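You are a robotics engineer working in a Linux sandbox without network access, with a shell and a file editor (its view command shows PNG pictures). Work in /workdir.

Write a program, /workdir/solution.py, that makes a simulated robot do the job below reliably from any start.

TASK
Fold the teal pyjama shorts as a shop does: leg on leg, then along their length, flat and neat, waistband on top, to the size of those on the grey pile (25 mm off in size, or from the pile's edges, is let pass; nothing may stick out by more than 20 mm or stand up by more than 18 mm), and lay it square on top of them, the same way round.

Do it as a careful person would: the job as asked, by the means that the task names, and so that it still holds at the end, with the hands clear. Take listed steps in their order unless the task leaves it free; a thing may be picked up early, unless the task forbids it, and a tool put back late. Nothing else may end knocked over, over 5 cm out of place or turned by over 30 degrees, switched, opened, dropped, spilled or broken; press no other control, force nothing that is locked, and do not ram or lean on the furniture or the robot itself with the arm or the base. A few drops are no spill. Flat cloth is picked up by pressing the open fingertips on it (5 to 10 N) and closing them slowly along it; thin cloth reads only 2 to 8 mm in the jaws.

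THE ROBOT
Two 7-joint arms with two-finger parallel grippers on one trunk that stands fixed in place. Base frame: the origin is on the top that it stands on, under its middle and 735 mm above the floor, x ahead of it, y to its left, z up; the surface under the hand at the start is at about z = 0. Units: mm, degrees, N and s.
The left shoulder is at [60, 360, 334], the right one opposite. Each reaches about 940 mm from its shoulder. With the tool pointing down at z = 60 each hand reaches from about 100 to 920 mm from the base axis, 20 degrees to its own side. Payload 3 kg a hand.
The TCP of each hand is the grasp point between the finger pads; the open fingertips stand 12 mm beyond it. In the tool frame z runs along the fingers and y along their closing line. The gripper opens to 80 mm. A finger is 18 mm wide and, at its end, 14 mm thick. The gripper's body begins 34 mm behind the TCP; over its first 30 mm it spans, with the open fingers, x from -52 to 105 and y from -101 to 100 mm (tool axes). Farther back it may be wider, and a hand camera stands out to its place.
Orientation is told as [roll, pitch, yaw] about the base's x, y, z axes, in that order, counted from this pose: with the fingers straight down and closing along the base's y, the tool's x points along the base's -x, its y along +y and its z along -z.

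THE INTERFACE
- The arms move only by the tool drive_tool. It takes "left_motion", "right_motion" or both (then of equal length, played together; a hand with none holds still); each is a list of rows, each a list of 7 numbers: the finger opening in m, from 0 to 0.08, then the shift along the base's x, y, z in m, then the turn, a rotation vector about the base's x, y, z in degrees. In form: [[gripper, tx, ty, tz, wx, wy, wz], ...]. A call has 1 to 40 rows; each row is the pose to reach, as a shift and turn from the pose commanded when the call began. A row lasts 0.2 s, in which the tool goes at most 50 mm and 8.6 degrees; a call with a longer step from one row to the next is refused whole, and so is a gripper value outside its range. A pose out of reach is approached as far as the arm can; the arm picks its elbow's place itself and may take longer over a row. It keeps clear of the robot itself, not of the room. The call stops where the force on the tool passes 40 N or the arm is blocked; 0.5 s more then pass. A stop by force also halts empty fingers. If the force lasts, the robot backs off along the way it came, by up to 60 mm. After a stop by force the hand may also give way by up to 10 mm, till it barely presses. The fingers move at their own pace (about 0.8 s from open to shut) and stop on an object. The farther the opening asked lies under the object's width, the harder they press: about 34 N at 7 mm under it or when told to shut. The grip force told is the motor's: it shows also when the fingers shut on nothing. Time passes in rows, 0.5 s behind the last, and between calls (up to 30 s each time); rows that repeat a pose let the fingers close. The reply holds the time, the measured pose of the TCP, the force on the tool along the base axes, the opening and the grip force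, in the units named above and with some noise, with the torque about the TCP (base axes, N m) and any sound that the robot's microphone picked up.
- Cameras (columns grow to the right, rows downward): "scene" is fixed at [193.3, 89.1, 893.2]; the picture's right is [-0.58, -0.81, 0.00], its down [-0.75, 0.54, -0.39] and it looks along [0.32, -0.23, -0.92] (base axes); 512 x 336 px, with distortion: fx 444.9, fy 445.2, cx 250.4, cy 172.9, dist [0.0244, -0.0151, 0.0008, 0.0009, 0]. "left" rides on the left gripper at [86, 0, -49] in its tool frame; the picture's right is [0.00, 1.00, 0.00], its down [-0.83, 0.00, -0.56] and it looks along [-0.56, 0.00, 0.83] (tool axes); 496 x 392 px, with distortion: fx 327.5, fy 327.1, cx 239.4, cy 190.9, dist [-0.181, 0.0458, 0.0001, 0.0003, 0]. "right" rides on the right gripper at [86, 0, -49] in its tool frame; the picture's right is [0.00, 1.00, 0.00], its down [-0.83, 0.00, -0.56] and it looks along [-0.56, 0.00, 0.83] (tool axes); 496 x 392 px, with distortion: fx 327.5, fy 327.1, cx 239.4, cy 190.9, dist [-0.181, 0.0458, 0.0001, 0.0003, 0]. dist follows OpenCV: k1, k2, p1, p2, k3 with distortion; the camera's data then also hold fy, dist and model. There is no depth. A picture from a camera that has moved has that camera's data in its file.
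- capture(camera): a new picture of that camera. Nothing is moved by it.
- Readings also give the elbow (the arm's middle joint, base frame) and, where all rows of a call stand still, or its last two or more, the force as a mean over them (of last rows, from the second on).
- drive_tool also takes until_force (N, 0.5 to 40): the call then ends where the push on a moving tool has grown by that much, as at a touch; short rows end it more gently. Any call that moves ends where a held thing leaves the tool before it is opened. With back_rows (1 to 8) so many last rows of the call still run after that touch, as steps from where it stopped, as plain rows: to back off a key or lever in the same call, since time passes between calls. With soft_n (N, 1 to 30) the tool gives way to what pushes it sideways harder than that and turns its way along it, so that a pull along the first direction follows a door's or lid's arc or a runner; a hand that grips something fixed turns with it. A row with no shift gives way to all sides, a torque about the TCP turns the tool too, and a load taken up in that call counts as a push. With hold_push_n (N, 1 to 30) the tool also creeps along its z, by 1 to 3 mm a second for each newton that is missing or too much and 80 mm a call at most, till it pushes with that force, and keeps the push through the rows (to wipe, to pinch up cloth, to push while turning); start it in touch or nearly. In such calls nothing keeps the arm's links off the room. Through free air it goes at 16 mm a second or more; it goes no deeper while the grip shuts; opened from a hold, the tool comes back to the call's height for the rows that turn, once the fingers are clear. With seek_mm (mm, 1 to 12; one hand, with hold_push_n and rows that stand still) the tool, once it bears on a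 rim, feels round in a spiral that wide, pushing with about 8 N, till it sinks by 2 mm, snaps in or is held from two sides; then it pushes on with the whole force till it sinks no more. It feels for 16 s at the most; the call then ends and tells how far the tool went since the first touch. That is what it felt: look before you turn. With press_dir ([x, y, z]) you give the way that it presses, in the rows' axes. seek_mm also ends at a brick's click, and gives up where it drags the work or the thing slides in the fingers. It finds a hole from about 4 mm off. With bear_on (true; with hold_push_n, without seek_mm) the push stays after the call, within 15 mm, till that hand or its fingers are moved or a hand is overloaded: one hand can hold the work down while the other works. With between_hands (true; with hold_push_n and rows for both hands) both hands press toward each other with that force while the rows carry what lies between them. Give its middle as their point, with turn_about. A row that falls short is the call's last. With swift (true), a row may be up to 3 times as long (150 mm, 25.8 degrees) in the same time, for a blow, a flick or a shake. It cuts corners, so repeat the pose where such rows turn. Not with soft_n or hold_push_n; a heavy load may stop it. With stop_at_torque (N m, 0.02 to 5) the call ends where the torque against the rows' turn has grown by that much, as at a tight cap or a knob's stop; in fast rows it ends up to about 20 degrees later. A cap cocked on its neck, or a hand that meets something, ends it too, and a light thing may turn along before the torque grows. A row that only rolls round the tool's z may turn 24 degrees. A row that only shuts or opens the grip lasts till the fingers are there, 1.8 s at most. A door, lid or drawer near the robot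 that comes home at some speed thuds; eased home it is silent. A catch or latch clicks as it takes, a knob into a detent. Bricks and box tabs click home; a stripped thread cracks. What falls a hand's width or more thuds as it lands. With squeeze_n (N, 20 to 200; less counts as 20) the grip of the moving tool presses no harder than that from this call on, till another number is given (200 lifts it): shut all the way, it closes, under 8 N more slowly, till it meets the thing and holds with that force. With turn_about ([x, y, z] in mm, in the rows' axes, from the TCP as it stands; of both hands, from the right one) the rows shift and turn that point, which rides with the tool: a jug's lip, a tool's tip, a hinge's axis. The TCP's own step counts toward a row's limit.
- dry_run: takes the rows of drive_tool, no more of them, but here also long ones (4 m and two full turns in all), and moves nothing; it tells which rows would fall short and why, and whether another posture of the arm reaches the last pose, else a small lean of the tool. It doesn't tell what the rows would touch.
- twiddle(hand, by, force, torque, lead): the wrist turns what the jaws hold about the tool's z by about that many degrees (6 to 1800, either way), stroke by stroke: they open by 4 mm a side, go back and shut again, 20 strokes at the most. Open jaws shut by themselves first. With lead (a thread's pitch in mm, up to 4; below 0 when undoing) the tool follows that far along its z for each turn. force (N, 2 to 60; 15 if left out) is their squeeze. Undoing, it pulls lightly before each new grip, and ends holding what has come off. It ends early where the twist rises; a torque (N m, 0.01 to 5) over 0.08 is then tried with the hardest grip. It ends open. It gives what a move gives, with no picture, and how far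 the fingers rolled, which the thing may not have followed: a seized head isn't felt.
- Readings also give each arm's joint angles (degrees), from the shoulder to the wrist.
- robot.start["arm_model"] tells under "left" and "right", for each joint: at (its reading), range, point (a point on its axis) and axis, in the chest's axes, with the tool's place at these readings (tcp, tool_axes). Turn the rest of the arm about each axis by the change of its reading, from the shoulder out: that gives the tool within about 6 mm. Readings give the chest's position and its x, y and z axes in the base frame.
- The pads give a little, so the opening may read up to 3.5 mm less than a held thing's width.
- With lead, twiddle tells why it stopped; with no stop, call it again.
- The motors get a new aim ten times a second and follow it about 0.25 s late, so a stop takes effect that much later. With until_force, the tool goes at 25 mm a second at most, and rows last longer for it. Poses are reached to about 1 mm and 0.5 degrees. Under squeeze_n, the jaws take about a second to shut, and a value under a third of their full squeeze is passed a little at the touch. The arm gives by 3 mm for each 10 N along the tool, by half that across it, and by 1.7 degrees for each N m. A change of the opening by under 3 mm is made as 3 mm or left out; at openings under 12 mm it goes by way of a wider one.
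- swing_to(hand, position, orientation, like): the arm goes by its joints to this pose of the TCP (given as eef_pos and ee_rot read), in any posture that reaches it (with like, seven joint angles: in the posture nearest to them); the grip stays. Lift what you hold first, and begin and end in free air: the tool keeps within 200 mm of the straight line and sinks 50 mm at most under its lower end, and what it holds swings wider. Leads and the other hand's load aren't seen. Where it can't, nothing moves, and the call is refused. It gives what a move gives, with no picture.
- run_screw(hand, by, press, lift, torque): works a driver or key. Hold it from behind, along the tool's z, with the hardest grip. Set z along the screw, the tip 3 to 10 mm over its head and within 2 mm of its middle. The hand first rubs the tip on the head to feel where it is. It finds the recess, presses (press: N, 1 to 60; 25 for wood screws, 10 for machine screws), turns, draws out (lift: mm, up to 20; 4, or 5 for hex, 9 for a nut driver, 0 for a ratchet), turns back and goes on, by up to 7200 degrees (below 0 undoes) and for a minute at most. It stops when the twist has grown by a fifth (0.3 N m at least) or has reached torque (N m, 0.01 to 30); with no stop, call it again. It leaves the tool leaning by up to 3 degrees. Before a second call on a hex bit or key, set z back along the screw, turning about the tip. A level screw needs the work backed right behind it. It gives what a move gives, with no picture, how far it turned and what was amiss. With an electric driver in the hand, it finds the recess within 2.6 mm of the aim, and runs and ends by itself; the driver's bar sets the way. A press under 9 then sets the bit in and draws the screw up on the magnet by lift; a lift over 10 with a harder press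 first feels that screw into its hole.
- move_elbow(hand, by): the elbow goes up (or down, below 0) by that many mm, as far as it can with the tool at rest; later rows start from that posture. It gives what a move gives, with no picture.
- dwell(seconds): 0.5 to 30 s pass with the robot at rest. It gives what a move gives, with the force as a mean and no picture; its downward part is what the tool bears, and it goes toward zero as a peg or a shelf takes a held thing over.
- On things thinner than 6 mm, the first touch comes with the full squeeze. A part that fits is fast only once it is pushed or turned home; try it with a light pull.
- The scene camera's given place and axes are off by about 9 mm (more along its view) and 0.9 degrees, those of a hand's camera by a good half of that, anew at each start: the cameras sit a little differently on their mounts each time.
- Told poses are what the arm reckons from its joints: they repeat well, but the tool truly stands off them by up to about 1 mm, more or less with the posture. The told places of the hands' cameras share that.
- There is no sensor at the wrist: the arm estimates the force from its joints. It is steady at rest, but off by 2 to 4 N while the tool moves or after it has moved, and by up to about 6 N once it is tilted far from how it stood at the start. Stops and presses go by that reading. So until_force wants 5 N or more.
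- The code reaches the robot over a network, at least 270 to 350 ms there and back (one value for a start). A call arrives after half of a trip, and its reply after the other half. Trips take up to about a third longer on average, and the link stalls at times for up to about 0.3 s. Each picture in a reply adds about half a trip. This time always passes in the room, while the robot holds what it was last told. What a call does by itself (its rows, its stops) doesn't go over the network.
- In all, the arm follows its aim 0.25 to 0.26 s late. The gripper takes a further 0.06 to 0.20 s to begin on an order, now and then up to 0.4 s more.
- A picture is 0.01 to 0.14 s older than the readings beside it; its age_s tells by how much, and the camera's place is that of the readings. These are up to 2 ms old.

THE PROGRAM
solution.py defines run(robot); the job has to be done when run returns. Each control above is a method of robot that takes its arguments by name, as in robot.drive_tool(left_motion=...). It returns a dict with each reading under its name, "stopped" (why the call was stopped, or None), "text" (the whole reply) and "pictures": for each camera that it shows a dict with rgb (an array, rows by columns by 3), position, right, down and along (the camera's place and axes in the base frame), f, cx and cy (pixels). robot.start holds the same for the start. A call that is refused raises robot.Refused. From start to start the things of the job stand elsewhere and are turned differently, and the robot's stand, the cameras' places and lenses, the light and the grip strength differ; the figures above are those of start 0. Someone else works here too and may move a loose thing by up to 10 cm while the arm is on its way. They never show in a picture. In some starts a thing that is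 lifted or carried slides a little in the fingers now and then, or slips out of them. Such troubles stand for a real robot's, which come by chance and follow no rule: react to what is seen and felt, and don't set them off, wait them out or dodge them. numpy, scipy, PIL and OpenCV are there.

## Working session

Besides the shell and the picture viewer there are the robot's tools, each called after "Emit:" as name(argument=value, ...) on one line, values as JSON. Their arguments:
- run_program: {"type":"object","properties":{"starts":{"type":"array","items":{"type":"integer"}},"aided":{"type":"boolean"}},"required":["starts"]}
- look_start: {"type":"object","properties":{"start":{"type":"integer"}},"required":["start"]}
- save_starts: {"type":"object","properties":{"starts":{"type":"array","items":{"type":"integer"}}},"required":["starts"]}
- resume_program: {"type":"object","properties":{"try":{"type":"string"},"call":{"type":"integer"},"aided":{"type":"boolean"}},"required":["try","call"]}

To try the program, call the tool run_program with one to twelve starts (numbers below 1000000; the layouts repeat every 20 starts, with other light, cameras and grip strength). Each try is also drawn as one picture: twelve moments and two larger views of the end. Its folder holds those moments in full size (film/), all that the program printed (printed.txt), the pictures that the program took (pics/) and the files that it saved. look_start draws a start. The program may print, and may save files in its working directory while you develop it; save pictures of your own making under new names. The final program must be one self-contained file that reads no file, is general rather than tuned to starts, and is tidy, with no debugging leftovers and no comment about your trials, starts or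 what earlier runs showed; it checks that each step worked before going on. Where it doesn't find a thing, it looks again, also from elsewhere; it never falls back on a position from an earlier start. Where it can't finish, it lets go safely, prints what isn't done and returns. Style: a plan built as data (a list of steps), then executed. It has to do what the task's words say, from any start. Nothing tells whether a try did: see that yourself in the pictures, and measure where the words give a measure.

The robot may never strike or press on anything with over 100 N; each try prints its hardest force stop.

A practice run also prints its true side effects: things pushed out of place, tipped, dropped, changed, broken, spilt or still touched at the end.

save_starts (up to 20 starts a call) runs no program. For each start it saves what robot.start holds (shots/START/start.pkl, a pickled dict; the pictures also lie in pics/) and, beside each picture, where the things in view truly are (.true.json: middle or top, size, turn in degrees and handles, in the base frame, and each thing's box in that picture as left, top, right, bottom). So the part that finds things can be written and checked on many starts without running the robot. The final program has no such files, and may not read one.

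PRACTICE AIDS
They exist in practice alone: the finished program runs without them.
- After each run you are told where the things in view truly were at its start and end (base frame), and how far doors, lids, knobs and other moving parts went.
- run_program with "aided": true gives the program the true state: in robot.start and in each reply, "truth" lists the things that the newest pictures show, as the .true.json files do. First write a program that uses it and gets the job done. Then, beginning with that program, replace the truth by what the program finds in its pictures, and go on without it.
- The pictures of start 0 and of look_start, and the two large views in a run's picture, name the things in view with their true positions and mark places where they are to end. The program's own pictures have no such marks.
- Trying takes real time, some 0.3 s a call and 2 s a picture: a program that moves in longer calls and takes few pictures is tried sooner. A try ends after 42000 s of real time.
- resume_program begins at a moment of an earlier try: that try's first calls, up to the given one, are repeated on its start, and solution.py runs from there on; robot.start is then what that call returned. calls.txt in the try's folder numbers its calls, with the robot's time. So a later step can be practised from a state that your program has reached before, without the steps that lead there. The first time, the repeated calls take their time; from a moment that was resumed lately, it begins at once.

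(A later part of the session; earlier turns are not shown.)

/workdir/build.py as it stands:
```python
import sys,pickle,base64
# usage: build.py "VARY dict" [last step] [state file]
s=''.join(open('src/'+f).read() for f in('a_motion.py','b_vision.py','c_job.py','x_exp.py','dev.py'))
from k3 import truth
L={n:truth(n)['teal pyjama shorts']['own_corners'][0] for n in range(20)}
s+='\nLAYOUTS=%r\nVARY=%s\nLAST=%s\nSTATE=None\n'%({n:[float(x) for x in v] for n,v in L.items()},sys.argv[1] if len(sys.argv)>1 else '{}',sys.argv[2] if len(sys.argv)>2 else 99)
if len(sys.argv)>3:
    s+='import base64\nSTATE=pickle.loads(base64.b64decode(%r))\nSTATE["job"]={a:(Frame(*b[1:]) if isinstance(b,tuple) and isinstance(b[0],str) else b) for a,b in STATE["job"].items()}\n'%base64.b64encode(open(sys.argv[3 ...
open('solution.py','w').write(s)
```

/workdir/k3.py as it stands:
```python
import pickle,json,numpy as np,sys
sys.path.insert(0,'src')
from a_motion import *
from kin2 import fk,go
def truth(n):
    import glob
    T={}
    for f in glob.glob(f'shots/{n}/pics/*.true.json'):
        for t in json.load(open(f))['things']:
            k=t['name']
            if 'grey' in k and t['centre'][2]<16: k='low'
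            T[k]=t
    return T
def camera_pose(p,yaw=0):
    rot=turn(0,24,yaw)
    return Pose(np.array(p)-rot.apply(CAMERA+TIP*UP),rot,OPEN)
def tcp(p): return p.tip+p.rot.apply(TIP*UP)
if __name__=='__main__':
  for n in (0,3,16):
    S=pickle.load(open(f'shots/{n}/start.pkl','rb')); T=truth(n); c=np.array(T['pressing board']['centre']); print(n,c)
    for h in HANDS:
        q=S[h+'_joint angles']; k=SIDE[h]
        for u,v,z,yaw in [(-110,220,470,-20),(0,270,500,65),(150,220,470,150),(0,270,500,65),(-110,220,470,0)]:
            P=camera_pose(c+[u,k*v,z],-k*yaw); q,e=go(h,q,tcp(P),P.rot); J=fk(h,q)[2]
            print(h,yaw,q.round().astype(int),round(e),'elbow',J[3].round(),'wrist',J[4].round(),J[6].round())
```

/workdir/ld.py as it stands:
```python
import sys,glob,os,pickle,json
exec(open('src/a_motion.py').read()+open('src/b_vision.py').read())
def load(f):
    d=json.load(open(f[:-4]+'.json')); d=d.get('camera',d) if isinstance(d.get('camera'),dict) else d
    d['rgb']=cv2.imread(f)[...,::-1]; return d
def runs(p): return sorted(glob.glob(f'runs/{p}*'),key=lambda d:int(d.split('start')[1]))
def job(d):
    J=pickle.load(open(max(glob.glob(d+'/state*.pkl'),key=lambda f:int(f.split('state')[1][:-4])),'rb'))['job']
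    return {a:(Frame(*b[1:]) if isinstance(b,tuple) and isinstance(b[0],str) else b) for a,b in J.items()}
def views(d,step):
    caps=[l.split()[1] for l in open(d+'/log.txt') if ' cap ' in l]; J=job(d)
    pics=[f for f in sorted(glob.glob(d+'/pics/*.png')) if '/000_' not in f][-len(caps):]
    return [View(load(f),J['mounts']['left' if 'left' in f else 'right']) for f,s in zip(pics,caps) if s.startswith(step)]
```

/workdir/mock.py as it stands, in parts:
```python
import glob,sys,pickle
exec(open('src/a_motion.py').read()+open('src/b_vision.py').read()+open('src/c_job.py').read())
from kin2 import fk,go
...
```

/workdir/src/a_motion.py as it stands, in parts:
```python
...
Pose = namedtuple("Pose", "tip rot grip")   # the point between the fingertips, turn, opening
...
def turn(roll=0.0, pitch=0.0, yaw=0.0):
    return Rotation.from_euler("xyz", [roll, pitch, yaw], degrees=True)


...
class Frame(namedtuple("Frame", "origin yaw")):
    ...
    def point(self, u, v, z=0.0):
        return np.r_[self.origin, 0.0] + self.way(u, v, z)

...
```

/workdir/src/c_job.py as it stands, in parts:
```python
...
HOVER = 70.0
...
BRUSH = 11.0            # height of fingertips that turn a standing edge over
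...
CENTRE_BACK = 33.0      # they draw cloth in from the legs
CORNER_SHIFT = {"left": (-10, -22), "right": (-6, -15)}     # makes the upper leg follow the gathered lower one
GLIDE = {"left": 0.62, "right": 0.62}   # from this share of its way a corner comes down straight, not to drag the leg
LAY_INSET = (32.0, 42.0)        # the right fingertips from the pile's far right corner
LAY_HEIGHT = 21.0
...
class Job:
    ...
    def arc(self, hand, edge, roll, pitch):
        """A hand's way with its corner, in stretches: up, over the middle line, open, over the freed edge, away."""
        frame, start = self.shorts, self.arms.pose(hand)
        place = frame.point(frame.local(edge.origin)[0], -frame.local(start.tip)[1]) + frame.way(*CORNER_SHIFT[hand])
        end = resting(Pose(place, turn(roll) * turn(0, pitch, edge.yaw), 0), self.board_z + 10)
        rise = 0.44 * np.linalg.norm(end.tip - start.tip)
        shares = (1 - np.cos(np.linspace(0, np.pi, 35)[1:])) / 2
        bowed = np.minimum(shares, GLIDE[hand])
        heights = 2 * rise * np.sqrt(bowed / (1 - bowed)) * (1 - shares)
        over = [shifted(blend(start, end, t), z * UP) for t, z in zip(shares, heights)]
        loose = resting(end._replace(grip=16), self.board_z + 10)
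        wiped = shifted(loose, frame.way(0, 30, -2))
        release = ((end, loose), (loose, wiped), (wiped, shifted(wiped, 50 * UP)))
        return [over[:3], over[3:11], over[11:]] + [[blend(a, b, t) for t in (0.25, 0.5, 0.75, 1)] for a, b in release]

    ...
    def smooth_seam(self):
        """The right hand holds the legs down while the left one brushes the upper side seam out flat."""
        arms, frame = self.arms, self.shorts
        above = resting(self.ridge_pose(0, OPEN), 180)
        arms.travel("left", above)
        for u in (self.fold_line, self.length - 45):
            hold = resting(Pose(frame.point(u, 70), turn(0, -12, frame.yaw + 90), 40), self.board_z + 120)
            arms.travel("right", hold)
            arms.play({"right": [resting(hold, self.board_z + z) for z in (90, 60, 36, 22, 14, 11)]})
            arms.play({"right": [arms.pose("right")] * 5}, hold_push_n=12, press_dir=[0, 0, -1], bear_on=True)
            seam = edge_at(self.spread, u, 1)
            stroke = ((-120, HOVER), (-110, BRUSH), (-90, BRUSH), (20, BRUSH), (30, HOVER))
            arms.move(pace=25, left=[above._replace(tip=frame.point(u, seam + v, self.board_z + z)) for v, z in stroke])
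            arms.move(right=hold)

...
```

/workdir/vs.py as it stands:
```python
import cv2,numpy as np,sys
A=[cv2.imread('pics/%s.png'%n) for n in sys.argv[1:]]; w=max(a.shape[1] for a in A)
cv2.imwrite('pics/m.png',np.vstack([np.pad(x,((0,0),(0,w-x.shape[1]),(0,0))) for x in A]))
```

```bash
cd /workdir && grep smooth runs/047_start96/log.txt | cut -c1-190; grep -E '^5[1-5] ' runs/047_start83/log.txt | cut -c1-200; tail -3 runs/046_start96/log.txt | cut -c1-290
```

```text
65 smooth_seam drive_tool t 110.8  | l 462 115 191.2 r 0 -0 -88 f 0 -0 -1 w 80.0 e 440 | r 598 -313 341.9 r -0 -0 0 f -0 1 -0 w 80.0 e -356
67 smooth_seam drive_tool t 113.9  | l 443 -29 400.0 r 0 24 -90 f 2 1 -0 w 80.0 e 304 | r 598 -313 341.8 r -0 -0 0 f -0 1 -0 w 80.0 e -356
68 smooth_seam cap left 657,136,24 647,165,12 212,23,11 199,-21,25 top 38.0
70 smooth_seam drive_tool t 116.6  | l 462 115 191.8 r 0 -0 -88 f 1 0 -0 w 80.0 e 428 | r 598 -313 341.9 r -0 -0 0 f -0 0 -0 w 80.0 e -356
72 smooth_seam drive_tool t 119.9  | l 462 115 192.4 r 0 0 -87 f 0 1 -1 w 80.0 e 428 | r 472 -101 140.6 r -0 -12 92 f 0 1 -1 w 40.0 e -294
73 smooth_seam drive_tool t 121.9  | l 462 114 192.4 r 0 0 -87 f 0 1 -0 w 80.0 e 428 | r 471 -102 31.5 r 0 -12 92 f -1 -0 -1 w 40.0 e -252
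74 smooth_seam drive_tool t 123.8  | l 462 114 192.5 r 0 0 -87 f 0 1 -0 w 80.0 e 428 | r 472 -102 25.3 r 0 -12 92 f -1 1 4 w 39.8 e -250
75 smooth_seam drive_tool t 125.7  | l 467 14 104.5 r 0 0 -87 f 0 0 -1 w 80.0 e 359 | r 472 -102 24.9 r 0 -12 92 f -3 1 8 w 39.8 e -250
76 smooth_seam drive_tool t 127.3  | l 467 15 212.0 r 0 0 -87 f 0 -0 -1 w 80.0 e 376 | r 471 -102 206.7 r 0 -12 92 f -0 1 -2 w 40.0 e -323
51 fold_legs drive_tool t 91.6  | l 191 120 38.7 r -30 0 -0 f -1 -2 -2 w 16.8 e 260 | r 598 238 35.9 r 11 -31 -6 f 0 -1 0 w 16.1 e -99
52 fold_legs drive_tool t 93.2  | l 191 150 37.5 r -30 -0 0 f 0 -4 -2 w 16.8 e 271 | r 596 268 33.8 r 12 -31 -6 f 1 0 0 w 16.1 e -93
53 fold_legs drive_tool t 95.2  | l 191 150 74.6 r -30 0 -0 f 1 -2 -2 w 16.8 e 319 | r 596 268 83.5 r 12 -31 -6 f 1 0 2 w 16.1 e -99
54 fold_legs drive_tool t 98.8  | l 190 150 74.5 r -30 0 -0 f 1 -2 -2 w 16.8 e 319 | r 555 -185 342.5 r 0 -0 0 f 0 1 -2 w 80.0 e -342
55 fold_legs drive_tool t 100.2  | l 221 74 150.2 r -30 0 -0 f -0 -2 -2 w 16.8 e 373 | r 555 -184 342.4 r 0 -0 0 f 0 1 -2 w 80.0 e -342
78 smooth_seam drive_tool t 128.0  | l 462 115 191.7 r 0 0 -87 f 0 1 -0 w 80.0 e 375 | r 471 -102 25.3 r -0 -12 92 f -2 1 5 w 40.0 e -267
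79 smooth_seam drive_tool t 130.2 stopped in row 7 (right hand): the force on the tool passed its limit at 49 N (the reading | l 467 15 106.3 r -0 0 -87 f 1 0 0 w 80.0 e 339 | r 472 -102 25.4 r 0 -12 92 f -2 -1 3 w 40.0 e -267
80 smooth_seam drive_tool t 131.8  | l 466 16 211.8 r -0 0 -87 f 0 -0 -1 w 80.0 e 344 | r 472 -103 210.6 r -0 -12 92 f 1 1 -1 w 40.0 e -323
```

```bash
cd /workdir && python3 - <<'E'
s=open('src/c_job.py').read()
s=s.replace('Pose(frame.point(u, 70), turn(0, -12, frame.yaw + 90), 40)','Pose(frame.point(u, 60), turn(0, -22, frame.yaw + 90), 40)')
s=s.replace('((-120, HOVER), (-110, BRUSH), (-90, BRUSH), (20, BRUSH), (30, HOVER))','((-90, HOVER), (-85, BRUSH), (-70, BRUSH), (20, BRUSH), (30, HOVER))')
s=s.replace('(90, 60, 36, 22, 14, 11)','(90, 60, 36, 22, 12, 8)')
s=s.replace('GLIDE = {"left": 0.62, "right": 0.62}   #','GLIDE = 0.72            #').replace('GLIDE[hand]','GLIDE')
s=s.replace('{"left": (-10, -22), "right": (-6, -15)}','{"left": (-10, -2), "right": (-6, -4)}')
s=s.replace('LAY_INSET = (32.0, 42.0)','LAY_INSET = (32.0, 40.0)')
open('src/c_job.py','w').write(s)
E
python3 build.py "{**{k:dict(CORNER_SHIFT=dict(left=(-10,8),right=(-6,2))) for k in (1,8,12,18)},**{k:dict(GLIDE=.8) for k in (3,9,10,14)}}" && python3 mock.py "[0,16]" | grep smooth
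```

```text
smooth_seam     | l err 0 ey 376 lim j4 7 j6 13 | r err 0 ey 354 lim j4 29 j6 11
```

Emit:
run_program(starts=[80,81,83,86,88,89,90,91,92,94,96,98], aided=true)

```text
start 80: the program ran to its end; ended at 314 s after 186 calls; force stops 0; side effects: none; picture: runs/048_start80/film.png
truly, at the start (base frame, mm): teal pyjama shorts middle [464.0, -69.0, 10.0], its own corners (two of the hem, then the upper outer ends) [[696.0, -391.0, 13.0], [708.0, 244.0, 13.0], [227.0, 135.0, 14.0], [219.0, -258.0, 18.0]], the middle of its top edge [222.0, -64.0, 9.0], 100% lying open; folded grey shorts middle [507.0, 490.0, 24.0], turned 97.0 degrees; folded grey shorts middle [514.0, 488.0, 8.0], turned 95.0 degrees; pressing board middle [462.0, -69.0, 4.0], turned 89.0 degrees
truly, at the end (base frame, mm): teal pyjama shorts middle [530.0, 478.0, 40.0], its own corners (two of the hem, then the upper outer ends) [[451.0, 614.0, 33.0], [436.0, 637.0, 36.0], [367.0, 523.0, 35.0], [379.0, 523.0, 47.0]], the middle of its top edge [391.0, 328.0, 42.0], 32% lying open; pressing board middle [462.0, -69.0, 4.0], turned 89.0 degrees; folded grey shorts middle [507.0, 490.0, 24.0], turned 97.0 degrees; folded grey shorts middle [514.0, 488.0, 8.0], turned 95.0 degrees
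The highest place stands up by 5 mm.
Off the pile's near, right, far and left edge: 0, 10, 16, 1 mm. Off its length and width: 15, -9 mm. Sticking out: 16 mm.

start 81: the program ran to its end; ended at 340 s after 196 calls; force stops 0; side effects: none; picture: runs/048_start81/film.png
truly, at the start (base frame, mm): teal pyjama shorts middle [448.0, -98.0, 10.0], its own corners (two of the hem, then the upper outer ends) [[686.0, -416.0, 13.0], [686.0, 219.0, 13.0], [207.0, 101.0, 14.0], [207.0, -293.0, 18.0]], the middle of its top edge [206.0, -98.0, 9.0], 100% lying open; pressing board middle [446.0, -98.0, 4.0], turned 90.0 degrees
truly, at the end (base frame, mm): teal pyjama shorts middle [496.0, 425.0, 40.0], its own corners (two of the hem, then the upper outer ends) [[445.0, 608.0, 32.0], [442.0, 595.0, 49.0], [347.0, 483.0, 34.0], [354.0, 501.0, 41.0]], the middle of its top edge [339.0, 304.0, 46.0], 32% lying open; pressing board middle [446.0, -98.0, 4.0], turned 90.0 degrees; folded grey shorts middle [482.0, 442.0, 24.0], turned 85.0 degrees; folded grey shorts middle [489.0, 436.0, 8.0], turned 82.0 degrees
The highest place stands up by 5 mm.
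Off the pile's near, right, far and left edge: 1, -0, 5, 9 mm. Off its length and width: 5, 9 mm. Sticking out: 12 mm.

start 83: the program ran to its end; ended at 304 s after 190 calls; force stops 0; side effects: none; picture: runs/048_start83/film.png
truly, at the start (base frame, mm): teal pyjama shorts middle [416.0, -34.0, 10.0], its own corners (two of the hem, then the upper outer ends) [[656.0, -350.0, 13.0], [652.0, 284.0, 13.0], [173.0, 163.0, 14.0], [176.0, -231.0, 18.0]], the middle of its top edge [174.0, -36.0, 9.0], 100% lying open; pressing board middle [414.0, -34.0, 4.0], turned 90.0 degrees; folded grey shorts middle [467.0, 507.0, 24.0], turned 98.0 degrees; folded grey shorts middle [473.0, 504.0, 8.0], turned 96.0 degrees
truly, at the end (base frame, mm): teal pyjama shorts middle [486.0, 495.0, 40.0], its own corners (two of the hem, then the upper outer ends) [[392.0, 663.0, 37.0], [381.0, 625.0, 42.0], [333.0, 510.0, 34.0], [328.0, 538.0, 42.0]], the middle of its top edge [363.0, 345.0, 49.0], 33% lying open; pressing board middle [414.0, -34.0, 4.0], turned 90.0 degrees; folded grey shorts middle [467.0, 507.0, 24.0], turned 98.0 degrees; folded grey shorts middle [473.0, 504.0, 8.0], turned 96.0 degrees
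The highest place stands up by -4 mm.
Off the pile's near, right, far and left edge: 2, 5, 6, 15 mm. Off its length and width: 4, 10 mm. Sticking out: 17 mm.

start 86: the program ran to its end; ended at 318 s after 186 calls; force stops 1, the hardest at 40 N; side effects: none; picture: runs/048_start86/film.png
truly, at the start (base frame, mm): teal pyjama shorts middle [462.0, -20.0, 10.0], its own corners (two of the hem, then the upper outer ends) [[700.0, -337.0, 13.0], [700.0, 297.0, 13.0], [220.0, 178.0, 14.0], [221.0, -215.0, 18.0]], the middle of its top edge [220.0, -20.0, 9.0], 100% lying open; pressing board middle [460.0, -20.0, 4.0], turned 90.0 degrees; folded grey shorts middle [496.0, 523.0, 24.0], turned 89.0 degrees; folded grey shorts middle [504.0, 523.0, 8.0], turned 87.0 degrees
truly, at the end (base frame, mm): teal pyjama shorts middle [509.0, 508.0, 41.0], its own corners (two of the hem, then the upper outer ends) [[433.0, 668.0, 32.0], [430.0, 677.0, 39.0], [371.0, 577.0, 34.0], [370.0, 574.0, 48.0]], the middle of its top edge [356.0, 380.0, 38.0], 31% lying open; pressing board middle [460.0, -20.0, 4.0], turned 90.0 degrees; folded grey shorts middle [496.0, 523.0, 24.0], turned 89.0 degrees; folded grey shorts middle [504.0, 523.0, 8.0], turned 87.0 degrees
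The highest place stands up by 5 mm.
Off the pile's near, right, far and left edge: 1, 9, 2, -4 mm. Off its length and width: 2, -12 mm. Sticking out: 16 mm.

start 88: the program ran to its end; ended at 319 s after 191 calls; force stops 0; side effects: none; picture: runs/048_start88/film.png
truly, at the start (base frame, mm): teal pyjama shorts middle [431.0, -106.0, 10.0], its own corners (two of the hem, then the upper outer ends) [[663.0, -428.0, 13.0], [676.0, 206.0, 13.0], [194.0, 97.0, 14.0], [187.0, -296.0, 18.0]], the middle of its top edge [190.0, -102.0, 9.0], 100% lying open; pressing board middle [430.0, -106.0, 4.0], turned 89.0 degrees; folded grey shorts middle [518.0, 451.0, 24.0], turned 89.0 degrees; folded grey shorts middle [526.0, 450.0, 8.0], turned 86.0 degrees
truly, at the end (base frame, mm): teal pyjama shorts middle [536.0, 435.0, 40.0], its own corners (two of the hem, then the upper outer ends) [[477.0, 621.0, 34.0], [455.0, 587.0, 34.0], [385.0, 469.0, 34.0], [389.0, 505.0, 40.0]], the middle of its top edge [392.0, 308.0, 50.0], 33% lying open; pressing board middle [430.0, -106.0, 4.0], turned 89.0 degrees; folded grey shorts middle [518.0, 451.0, 24.0], turned 89.0 degrees; folded grey shorts middle [526.0, 450.0, 8.0], turned 86.0 degrees
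The highest place stands up by 6 mm.
Off the pile's near, right, far and left edge: 5, 1, 6, 19 mm. Off its length and width: 1, 18 mm. Sticking out: 20 mm.

start 89: the program ran to its end; ended at 268 s after 137 calls; force stops 0; side effects: none; picture: runs/048_start89/film.png
truly, at the start (base frame, mm): teal pyjama shorts middle [437.0, -50.0, 10.0], its own corners (two of the hem, then the upper outer ends) [[679.0, -364.0, 13.0], [671.0, 270.0, 13.0], [193.0, 146.0, 14.0], [199.0, -248.0, 18.0]], the middle of its top edge [195.0, -53.0, 9.0], 100% lying open; folded grey shorts middle [502.0, 503.0, 24.0], turned 98.0 degrees; folded grey shorts middle [508.0, 500.0, 8.0], turned 96.0 degrees; pressing board middle [435.0, -50.0, 4.0], turned 91.0 degrees
truly, at the end (base frame, mm): teal pyjama shorts middle [610.0, 556.0, 33.0], its own corners (two of the hem, then the upper outer ends) [[750.0, 667.0, -40.0], [619.0, 653.0, 22.0], [455.0, 601.0, 34.0], [476.0, 642.0, 42.0]], the middle of its top edge [439.0, 454.0, 58.0], 29% lying open; pressing board middle [435.0, -50.0, 4.0], turned 91.0 degrees

start 90: the program ran to its end; ended at 315 s after 189 calls; force stops 0; side effects: none; picture: runs/048_start90/film.png
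truly, at the start (base frame, mm): teal pyjama shorts middle [469.0, -49.0, 10.0], its own corners (two of the hem, then the upper outer ends) [[707.0, -367.0, 13.0], [708.0, 268.0, 13.0], [228.0, 150.0, 14.0], [228.0, -243.0, 18.0]], the middle of its top edge [227.0, -48.0, 9.0], 100% lying open; folded grey shorts middle [504.0, 504.0, 24.0], turned 101.0 degrees; pressing board middle [467.0, -49.0, 4.0], turned 90.0 degrees; folded grey shorts middle [510.0, 500.0, 8.0], turned 98.0 degrees
truly, at the end (base frame, mm): teal pyjama shorts middle [523.0, 490.0, 40.0], its own corners (two of the hem, then the upper outer ends) [[426.0, 644.0, 38.0], [410.0, 620.0, 40.0], [365.0, 509.0, 34.0], [365.0, 522.0, 44.0]], the middle of its top edge [411.0, 331.0, 45.0], 32% lying open; pressing board middle [467.0, -49.0, 4.0], turned 90.0 degrees; folded grey shorts middle [504.0, 504.0, 24.0], turned 101.0 degrees; folded grey shorts middle [510.0, 500.0, 8.0], turned 98.0 degrees
The highest place stands up by 4 mm.
Off the pile's near, right, far and left edge: 2, 4, 9, -2 mm. Off its length and width: 7, -7 mm. Sticking out: 13 mm.

start 91: the program ran to its end; ended at 327 s after 186 calls; force stops 0; side effects: none; picture: runs/048_start91/film.png
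truly, at the start (base frame, mm): teal pyjama shorts middle [463.0, -47.0, 10.0], its own corners (two of the hem, then the upper outer ends) [[711.0, -357.0, 13.0], [691.0, 277.0, 13.0], [215.0, 144.0, 14.0], [228.0, -250.0, 18.0]], the middle of its top edge [221.0, -55.0, 9.0], 100% lying open; pressing board middle [461.0, -47.0, 4.0], turned 92.0 degrees; folded grey shorts middle [517.0, 510.0, 24.0], turned 87.0 degrees; folded grey shorts middle [525.0, 507.0, 8.0], turned 84.0 degrees
truly, at the end (base frame, mm): teal pyjama shorts middle [536.0, 495.0, 40.0], its own corners (two of the hem, then the upper outer ends) [[480.0, 650.0, 33.0], [474.0, 669.0, 43.0], [387.0, 572.0, 35.0], [388.0, 551.0, 47.0]], the middle of its top edge [373.0, 373.0, 35.0], 32% lying open; pressing board middle [461.0, -47.0, 4.0], turned 92.0 degrees; folded grey shorts middle [517.0, 510.0, 24.0], turned 87.0 degrees; folded grey shorts middle [525.0, 507.0, 8.0], turned 84.0 degrees
The highest place stands up by -3 mm.
Off the pile's near, right, far and left edge: 1, 9, 13, 3 mm. Off its length and width: 12, -6 mm. Sticking out: 13 mm.

start 92: the program ran to its end; ended at 313 s after 187 calls; force stops 0; side effects: none; picture: runs/048_start92/film.png
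truly, at the start (base frame, mm): teal pyjama shorts middle [452.0, -59.0, 10.0], its own corners (two of the hem, then the upper outer ends) [[688.0, -378.0, 13.0], [692.0, 256.0, 13.0], [212.0, 141.0, 14.0], [210.0, -252.0, 18.0]], the middle of its top edge [210.0, -58.0, 9.0], 100% lying open; pressing board middle [450.0, -59.0, 4.0], turned 90.0 degrees; folded grey shorts middle [509.0, 495.0, 24.0], turned 97.0 degrees; folded grey shorts middle [515.0, 493.0, 8.0], turned 95.0 degrees
truly, at the end (base frame, mm): teal pyjama shorts middle [524.0, 481.0, 40.0], its own corners (two of the hem, then the upper outer ends) [[444.0, 649.0, 36.0], [424.0, 634.0, 34.0], [369.0, 511.0, 34.0], [369.0, 519.0, 42.0]], the middle of its top edge [401.0, 325.0, 44.0], 33% lying open; pressing board middle [450.0, -59.0, 4.0], turned 90.0 degrees; folded grey shorts middle [509.0, 495.0, 24.0], turned 97.0 degrees; folded grey shorts middle [515.0, 493.0, 8.0], turned 95.0 degrees
The highest place stands up by 2 mm.
Off the pile's near, right, far and left edge: -0, 3, 4, 8 mm. Off its length and width: 4, 5 mm. Sticking out: 15 mm.

start 94: the program ran to its end; ended at 336 s after 194 calls; force stops 1, the hardest at 40 N; side effects: none; picture: runs/048_start94/film.png
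truly, at the start (base frame, mm): teal pyjama shorts middle [443.0, -54.0, 10.0], its own corners (two of the hem, then the upper outer ends) [[661.0, -386.0, 13.0], [700.0, 248.0, 13.0], [214.0, 159.0, 14.0], [190.0, -234.0, 18.0]], the middle of its top edge [201.0, -39.0, 9.0], 100% lying open; pressing board middle [441.0, -54.0, 4.0], turned 86.0 degrees; folded grey shorts middle [532.0, 526.0, 24.0], turned 92.0 degrees; folded grey shorts middle [540.0, 527.0, 8.0], turned 90.0 degrees
truly, at the end (base frame, mm): teal pyjama shorts middle [552.0, 511.0, 40.0], its own corners (two of the hem, then the upper outer ends) [[476.0, 683.0, 35.0], [456.0, 658.0, 42.0], [406.0, 541.0, 34.0], [397.0, 563.0, 41.0]], the middle of its top edge [420.0, 367.0, 45.0], 33% lying open; pressing board middle [441.0, -54.0, 4.0], turned 86.0 degrees; folded grey shorts middle [533.0, 526.0, 24.0], turned 92.0 degrees; folded grey shorts middle [540.0, 527.0, 8.0], turned 90.0 degrees
The highest place stands up by 8 mm.
Off the pile's near, right, far and left edge: 2, -3, 8, 8 mm. Off its length and width: 5, 11 mm. Sticking out: 18 mm.

start 96: the program ran to its end; ended at 317 s after 194 calls; force stops 0; side effects: none; picture: runs/048_start96/film.png
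truly, at the start (base frame, mm): teal pyjama shorts middle [453.0, -169.0, 10.0], its own corners (two of the hem, then the upper outer ends) [[705.0, -476.0, 13.0], [677.0, 158.0, 13.0], [203.0, 18.0, 14.0], [221.0, -375.0, 18.0]], the middle of its top edge [212.0, -180.0, 9.0], 100% lying open; pressing board middle [451.0, -169.0, 4.0], turned 93.0 degrees; folded grey shorts middle [456.0, 402.0, 24.0], turned 86.0 degrees; folded grey shorts middle [464.0, 397.0, 8.0], turned 83.0 degrees
truly, at the end (base frame, mm): teal pyjama shorts middle [471.0, 382.0, 40.0], its own corners (two of the hem, then the upper outer ends) [[421.0, 561.0, 39.0], [400.0, 550.0, 36.0], [324.0, 434.0, 33.0], [325.0, 448.0, 44.0]], the middle of its top edge [322.0, 251.0, 44.0], 33% lying open; pressing board middle [451.0, -169.0, 4.0], turned 93.0 degrees; folded grey shorts middle [456.0, 402.0, 24.0], turned 86.0 degrees; folded grey shorts middle [464.0, 397.0, 8.0], turned 83.0 degrees
The highest place stands up by -0 mm.
Off the pile's near, right, far and left edge: 2, -5, 6, 4 mm. Off its length and width: 4, 9 mm. Sticking out: 16 mm.

start 98: the program ran to its end; ended at 330 s after 187 calls; force stops 1, the hardest at 49 N; side effects: none; picture: runs/048_start98/film.png
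truly, at the start (base frame, mm): teal pyjama shorts middle [448.0, -61.0, 10.0], its own corners (two of the hem, then the upper outer ends) [[668.0, -391.0, 13.0], [704.0, 243.0, 13.0], [218.0, 151.0, 14.0], [197.0, -242.0, 18.0]], the middle of its top edge [207.0, -47.0, 9.0], 100% lying open; pressing board middle [446.0, -61.0, 4.0], turned 87.0 degrees; folded grey shorts middle [448.0, 497.0, 24.0], turned 95.0 degrees
truly, at the end (base frame, mm): teal pyjama shorts middle [469.0, 482.0, 40.0], its own corners (two of the hem, then the upper outer ends) [[401.0, 627.0, 33.0], [366.0, 625.0, 42.0], [312.0, 509.0, 34.0], [312.0, 531.0, 40.0]], the middle of its top edge [334.0, 335.0, 48.0], 33% lying open; pressing board middle [446.0, -61.0, 4.0], turned 87.0 degrees; folded grey shorts middle [448.0, 497.0, 24.0], turned 95.0 degrees; folded grey shorts middle [455.0, 496.0, 8.0], turned 92.0 degrees
The highest place stands up by 5 mm.
Off the pile's near, right, far and left edge: 2, -0, 14, 1 mm. Off its length and width: 12, 2 mm. Sticking out: 14 mm.
```

```bash
cd /workdir && for d in runs/048_*; do echo "${d#*start} $(cat $d/out.txt | sed "s/{.*}//" | tr -d '\n' | cut -c1-330)"; done; Z=0.55 python3 top.py check_half 0; cp pics/m.png pics/m1.png; Z=.62 python3 fin.py 048; python3 vs.py m1 m
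```

```text
80  nip 2.5 sc 8.4 1.7 o 460,296 -8,177 half 80 462,306 445,329 7,203 -7,182 a0.48  sc 5.7 nip 9.0 up take 98 5.2 4.0 D32 peak 52 u185/54 c 94,289 81,314 1,208 12,207 n 4,11
81  nip 2.6 sc 8.8 2.9 o 450,336 -11,194 half 88 453,349 444,326 9,204 -12,199 a0.50  sc 4.6 nip 7.0 up take 107 6.8 4.2 D32 peak 52 u261/55 c 83,319 82,306 -0,184 5,203 n 12,6
83  nip 2.8 sc 8.3 2.3 o 456,342 -10,201 half 83 451,363 439,327 8,204 -11,209 a0.51  sc 7.6 nip 5.3 up take 102 5.3 3.7 D32 peak 44 u36/54 c 82,326 67,289 4,182 3,210 n 13,14
86  nip 2.9 sc 8.3 3.2  REACH 52 fold_legs right hand row 4 (row 4: the arm is stretched; short by 4.0 mm and 0.0 de  REACH 53 fold_legs left hand row 3 (row 3: the arm would meet the robot's body; short by 4. o 465,318 -8,181 half 80 465,321 441,327 9,204 -7,184 a0.48  sc 4.0 nip 7.2 up take 98 6.5 4.0 D32 peak 53 u249/63 c 70,302
88  nip 2.8 sc 7.8 2.2 o 458,312 -6,196 half 84 439,359 438,326 9,203 -10,214 a0.49  sc 3.6 nip 6.4 up take 102 6.2 3.6 D32 peak 53 u264/57 c 90,327 69,292 4,171 7,208 n 17,11 EXC check_square 190 Failed("the shorts don't match the pile's edges") [954, 860, 854]
89  nip 8.7 sc 7.6 3.6 o 450,272 -7,208 half 83 439,368 443,325 8,203 -7,213 a0.51  sc 6.7 nip 6.7 DOWN nip 8.1 DOWN nip 11.8 up take 118 11.2 3.6 D32 EXC check_laid 136 Failed("the shorts haven't come down folded on the pile") [954, 860, 821]
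90  nip 2.8 sc 8.6 6.7 o 461,321 -9,193 half 80 452,347 444,327 10,206 -10,199 a0.50  sc 7.3 nip 11.7 up take 98 8.2 4.2 D56 peak 51 u207/54 c 86,312 66,291 2,190 4,203 n 16,6
91  nip 3.4 sc 8.2 2.7 o 464,317 -8,181 half 80 463,320 444,327 9,205 -8,182 a0.48  sc 5.4 nip 6.8 up take 98 6.5 4.1 D32 peak 44 u219/54 c 89,297 82,316 2,213 4,192 n 2,13
92  nip 3.8 sc 8.5 4.1 o 457,326 -10,190 half 80 456,340 444,327 7,203 -10,196 a0.49  sc 5.2 nip 5.4 up take 98 5.2 4.0 D40 peak 49 u237/52 c 91,320 70,308 1,192 2,200 n 11,3
94  nip 3.2 sc 8.0 2.4 o 460,314 -8,199 half 84 444,366 442,327 8,204 -9,207 a0.51  sc 7.2 nip 8.8 up take 102 7.2 3.6 D64 peak 56 u264/56 c 87,318 66,294 12,178 4,200 n 21,4
96  nip 10.6 sc 8.3 3.0 o 459,318 -9,188 half 87 453,345 445,324 8,204 -10,195 a0.50  sc 9.4 nip 6.9 up take 105 6.7 5.9 D32 peak 47 u256/55 c 89,316 69,303 4,180 4,194 n 19,-2
98  nip 6.4 sc 7.2 2.0 o 452,339 -7,199  STOP 72 smooth_seam 5 (right hand): the force on the tool half 80 440,358 442,326 9,203 -7,202 a0.48  sc 4.1 nip 8.1 up take 99 7.0 3.8 D32 peak 53 u258/56 c 100,293 65,293 2,181 4,203 n 12,6
```

View /workdir/pics/m.png

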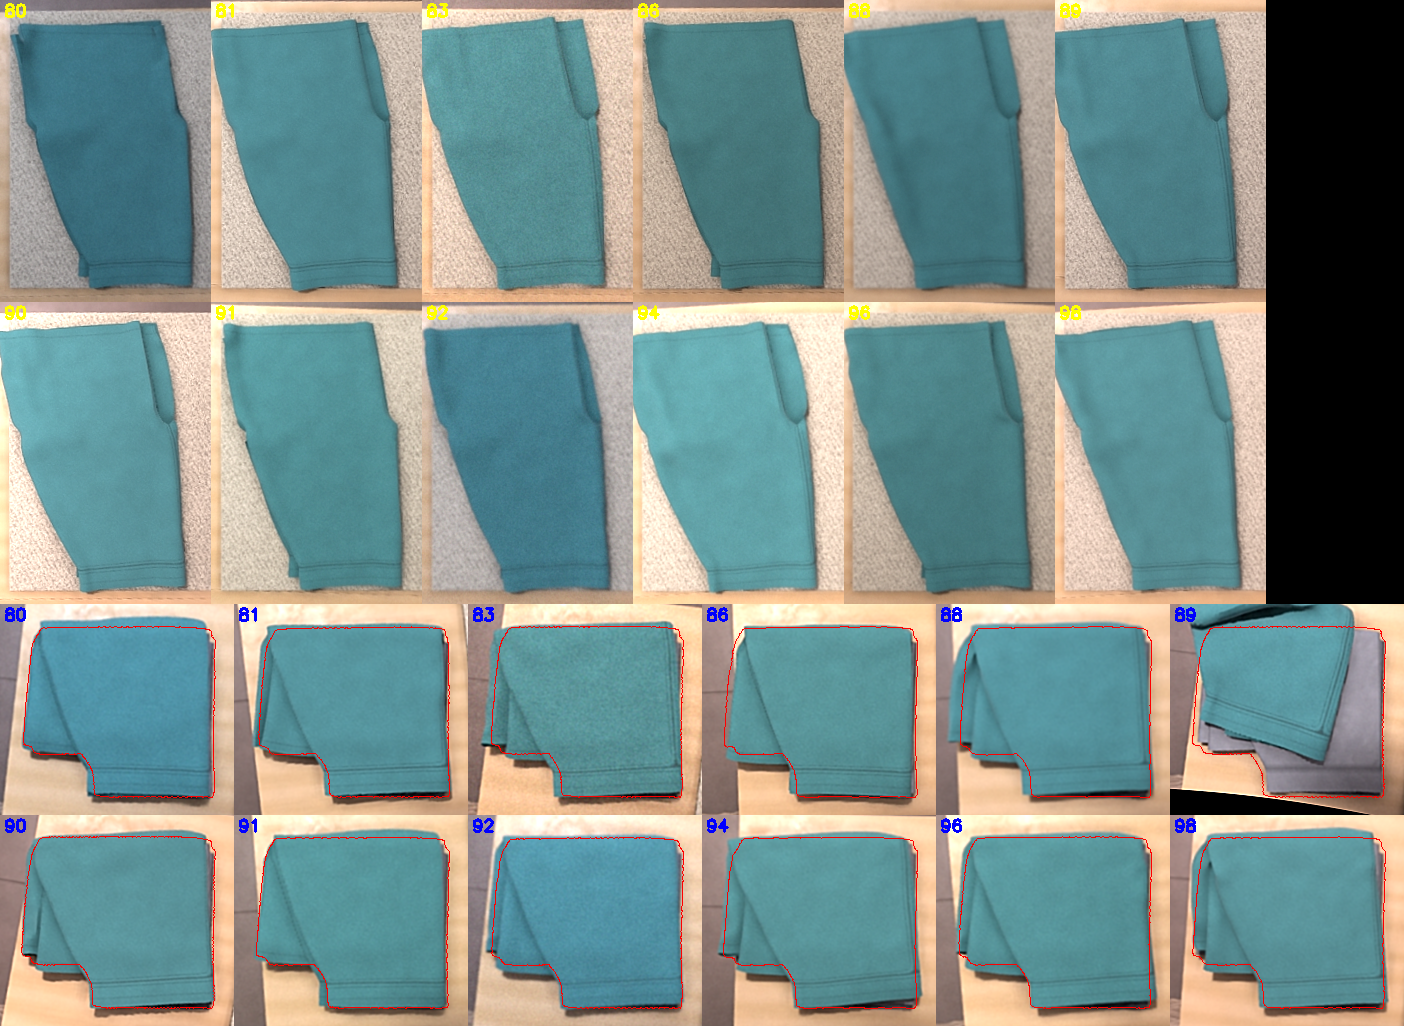

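```bash
cd /workdir && grep -E '^(69|7[0-3]) ' runs/048_start98/log.txt | cut -c1-270; grep -B1 'force on the tool' runs/048_start{86,94}/log.txt | grep -v dry| cut -c18-300; grep draw_home runs/048_start89/log.txt | cut -c1-120;  grep draw_home runs/048_start90/log.txt | cut -c1-120; cat runs/048_start86/out.txt | tail -1
```

```text
70 smooth_seam drive_tool t 130.6  | l 486 252 88.8 r -0 0 -93 f 0 1 1 w 80.0 e 328 | r 646 -15 141.4 r 0 -22 87 f -2 -2 -2 w 40.0 e -263
71 smooth_seam drive_tool t 132.7  | l 486 252 88.8 r -0 0 -93 f -0 1 0 w 80.0 e 328 | r 647 -17 32.6 r -0 -22 86 f -1 -3 2 w 40.0 e -253
72 smooth_seam drive_tool t 134.7 stopped in row 5 (right hand): the force on the tool passed its limit at 49 N (the reading | l 486 252 88.8 r -0 0 -93 f 0 1 1 w 80.0 e 328 | r 647 -18 24.9 r -0 -22 86 f -3 -1 3 w 40.0 e -252
73 smooth_seam drive_tool t 139.1  | l 663 272 89.3 r -0 0 -93 f 0 1 1 w 80.0 e 334 | r 647 -18 25.3 r -0 -22 86 f -2 0 -0 w 40.0 e -252
log.txt-18 feel_pile drive_tool t 26.5  | l 495 520 55.8 r 0 0 -91 f -1 -2 0 w 29.9 e 397 | r 550 -261 389.5 r -0 24 150 f -0 1 -2 w 79.9 e -385
log.txt:19 feel_pile drive_tool t 30.6 stopped in row 16 (left hand): the force on the tool changed by as much as was asked; the  | l 495 520 43.7 r 0 0 -91 f -0 -0 3 w 29.9 e 399 | r 550 -261 389.5 r -0 24 150 f 0 1 -2 w 79.9 e -385

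log.txt-27 raise_ridge drive_tool t 42.6  | l 482 253 29.8 r 0 -0 -90 f -1 -2 2 w 77.8 e 312 | r 656 -324 91.2 r 2 0 0 f 0 0 1 w 34.9 e -321
log.txt:28 raise_ridge drive_tool t 45.6 stopped in row 10 (left hand): the force on the tool changed by as much as was asked; the  | l 482 253 22.0 r 0 -0 -90 f -1 -0 3 w 77.8 e 310 | r 656 -324 91.2 r 2 0 0 f 1 1 1 w 34.9 e -321

log.txt-43 fold_legs drive_tool t 74.0  | l 246 -205 25.5 r 7 -0 0 f 0 -1 -0 w 34.9 e 128 | r 656 -324 23.7 r 5 0 0 f 0 0 -0 w 34.9 e -326
log.txt:44 fold_legs drive_tool t 76.2 stopped in row 6 (left hand): the force on the tool changed by as much as was asked; the c | l 246 -206 23.0 r 7 -0 0 f -1 1 1 w 34.9 e 127 | r 655 -324 24.0 r 5 0 -0 f -0 0 -0 w 34.9 e -326
log.txt:45 fold_legs drive_tool t 78.4 stopped in row 7 (right hand): the force on the tool changed by as much as was asked; the  | l 246 -206 23.0 r 7 -0 0 f -1 0 1 w 34.9 e 127 | r 655 -324 21.1 r 4 0 -0 f -1 -1 1 w 34.9 e -325

log.txt-90 take_fold_line drive_tool t 163.1  | l 482 248 88.6 r 0 0 -90 f 0 -0 1 w 59.0 e 315 | r 464 -2 27.6 r 8 -0 0 f -1 0 0 w 45.7 e -218
log.txt:91 take_fold_line drive_tool t 165.2 stopped in row 6 (right hand): the force on the tool passed its limit at 40 N (the reading | l 482 248 88.6 r 0 0 -90 f 0 -0 0 w 59.0 e 315 | r 464 -2 23.9 r 7 0 0 f -0 0 1 w 45.7 e -216

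log.txt-93 take_fold_line drive_tool t 171.4  | l 481 248 28.2 r 0 0 -90 f -1 -1 -0 w 59.0 e 298 | r 466 18 29.4 r 15 -1 -0 f 2 2 10 w 4.0 e -234
log.txt:94 take_fold_line drive_tool t 173.6 stopped in row 7 (left hand): the force on the tool changed by as much as was asked; the c | l 482 248 24.9 r 0 0 -90 f -1 -0 4 w 59.0 e 297 | r 467 18 30.6 r 15 -1 -0 f 0 -1 4 w 4.0 e -235

log.txt-21 feel_pile drive_tool t 29.4  | l 532 521 55.8 r -0 0 -88 f -1 1 0 w 30.0 e 411 | r 548 -261 390.4 r -0 24 150 f -1 -2 1 w 80.0 e -379
log.txt:22 feel_pile drive_tool t 33.7 stopped in row 16 (left hand): the force on the tool changed by as much as was asked; the  | l 532 521 43.7 r 0 0 -88 f -1 -0 2 w 30.0 e 414 | r 548 -261 390.4 r -0 24 150 f -1 -2 1 w 80.0 e -379

log.txt-30 raise_ridge drive_tool t 46.5  | l 479 217 29.4 r -0 0 -94 f -0 -0 -1 w 78.0 e 311 | r 618 -370 91.1 r 2 0 -4 f -2 -2 1 w 34.0 e -346
log.txt:31 raise_ridge drive_tool t 49.7 stopped in row 11 (left hand): the force on the tool changed by as much as was asked; the  | l 480 217 22.0 r 0 0 -94 f -2 -0 1 w 78.0 e 309 | r 618 -370 91.1 r 2 0 -4 f -2 -2 1 w 34.0 e -346

log.txt-46 fold_legs drive_tool t 82.3  | l 216 -229 25.4 r 6 -0 -3 f -0 -1 0 w 35.2 e 119 | r 618 -371 24.4 r 5 -0 -4 f -3 -2 -1 w 35.2 e -357
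log.txt:47 fold_legs drive_tool t 84.9 stopped in row 8 (left hand): the force on the tool changed by as much as was asked; the c | l 216 -229 22.5 r 6 -0 -3 f -0 -0 -0 w 35.2 e 118 | r 617 -371 24.6 r 5 -0 -4 f -3 -1 -1 w 35.2 e -357
log.txt:48 fold_legs drive_tool t 86.7 stopped in row 5 (right hand): the force on the tool passed its limit at 40 N (the reading | l 216 -229 22.5 r 6 -0 -3 f -0 -0 -0 w 35.2 e 118 | r 617 -371 21.5 r 5 -0 -4 f -2 -2 -1 w 35.2 e -357

log.txt-94 take_fold_line drive_tool t 171.6  | l 479 213 89.3 r -0 0 -93 f -1 -0 0 w 59.2 e 306 | r 448 -20 27.1 r 8 -0 -3 f -3 -1 0 w 46.0 e -232
log.txt:95 take_fold_line drive_tool t 173.8 stopped in row 7 (right hand): the force on the tool changed by as much as was asked; the  | l 479 213 89.3 r -0 0 -93 f -1 -0 0 w 59.2 e 306 | r 448 -19 24.4 r 8 -0 -3 f -2 -1 1 w 46.0 e -231

log.txt-97 take_fold_line drive_tool t 179.5  | l 479 212 28.2 r -0 0 -93 f -1 1 -0 w 59.2 e 287 | r 449 -0 25.4 r 14 0 -3 f -3 -4 4 w 7.2 e -247
log.txt:98 take_fold_line drive_tool t 182.1 stopped in row 8 (left hand): the force on the tool changed by as much as was asked; the c | l 479 211 24.6 r -0 0 -93 f -2 1 1 w 58.8 e 286 | r 449 0 27.2 r 14 0 -3 f -2 -3 4 w 5.6 e -248
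125 draw_home drive_tool t 251.6  | l 581 574 64.1 r -30 0 -82 f 2 -1 0 w 10.6 e 376 | r 591 346 65.2 r 38 -25 8 f 0 4 2
126 draw_home drive_tool t 253.2  | l 581 574 64.0 r -30 0 -82 f 2 -1 0 w 10.6 e 376 | r 598 295 103.4 r 38 -25 8 f 1 2 
127 draw_home drive_tool t 254.8  | l 601 599 59.0 r -30 0 -82 f 0 -1 1 w 10.9 e 393 | r 598 295 103.6 r 38 -25 8 f 1 2 
128 draw_home drive_tool t 256.6  | l 601 599 63.9 r -30 0 -82 f 2 -1 -2 w 24.4 e 392 | r 598 295 103.5 r 38 -25 8 f 1 2
129 draw_home drive_tool t 258.8  | l 645 605 65.1 r -30 -0 -82 f 1 0 1 w 23.8 e 410 | r 598 295 103.5 r 38 -25 8 f 1 2 
130 draw_home drive_tool t 261.3  | l 645 605 215.2 r -30 -0 -82 f 2 0 -1 w 23.8 e 405 | r 579 -31 262.6 r 0 0 40 f 1 2 
108 draw_home drive_tool t 199.3  | l 575 574 62.8 r -29 0 -80 f -2 -0 -1 w 6.0 e 386 | r 598 340 65.1 r 38 -26 10 f 1 -
109 draw_home drive_tool t 200.9  | l 575 574 62.7 r -29 0 -80 f -2 -0 -1 w 6.0 e 386 | r 606 288 102.4 r 38 -25 10 f 1 
110 draw_home drive_tool t 203.1  | l 608 620 57.6 r -30 -0 -80 f -2 -3 -0 w 6.3 e 412 | r 606 288 102.8 r 38 -25 10 f 1
111 draw_home drive_tool t 204.5  | l 608 620 63.1 r -30 0 -80 f 0 0 -1 w 24.4 e 411 | r 606 288 102.6 r 38 -25 10 f 1 -
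112 draw_home drive_tool t 206.2  | l 653 628 64.0 r -30 0 -80 f 0 0 0 w 24.3 e 431 | r 606 288 102.7 r 38 -25 10 f 1 -2
113 draw_home drive_tool t 208.9  | l 653 628 213.8 r -30 0 -80 f -0 -0 -1 w 24.3 e 426 | r 603 -27 262.0 r 0 0 40 f 1 -
  sc 4.0 nip 7.2 up take 98 6.5 4.0 D32 peak 53 u249/63 c 70,302 67,311 11,209 10,206 n 2,12
```

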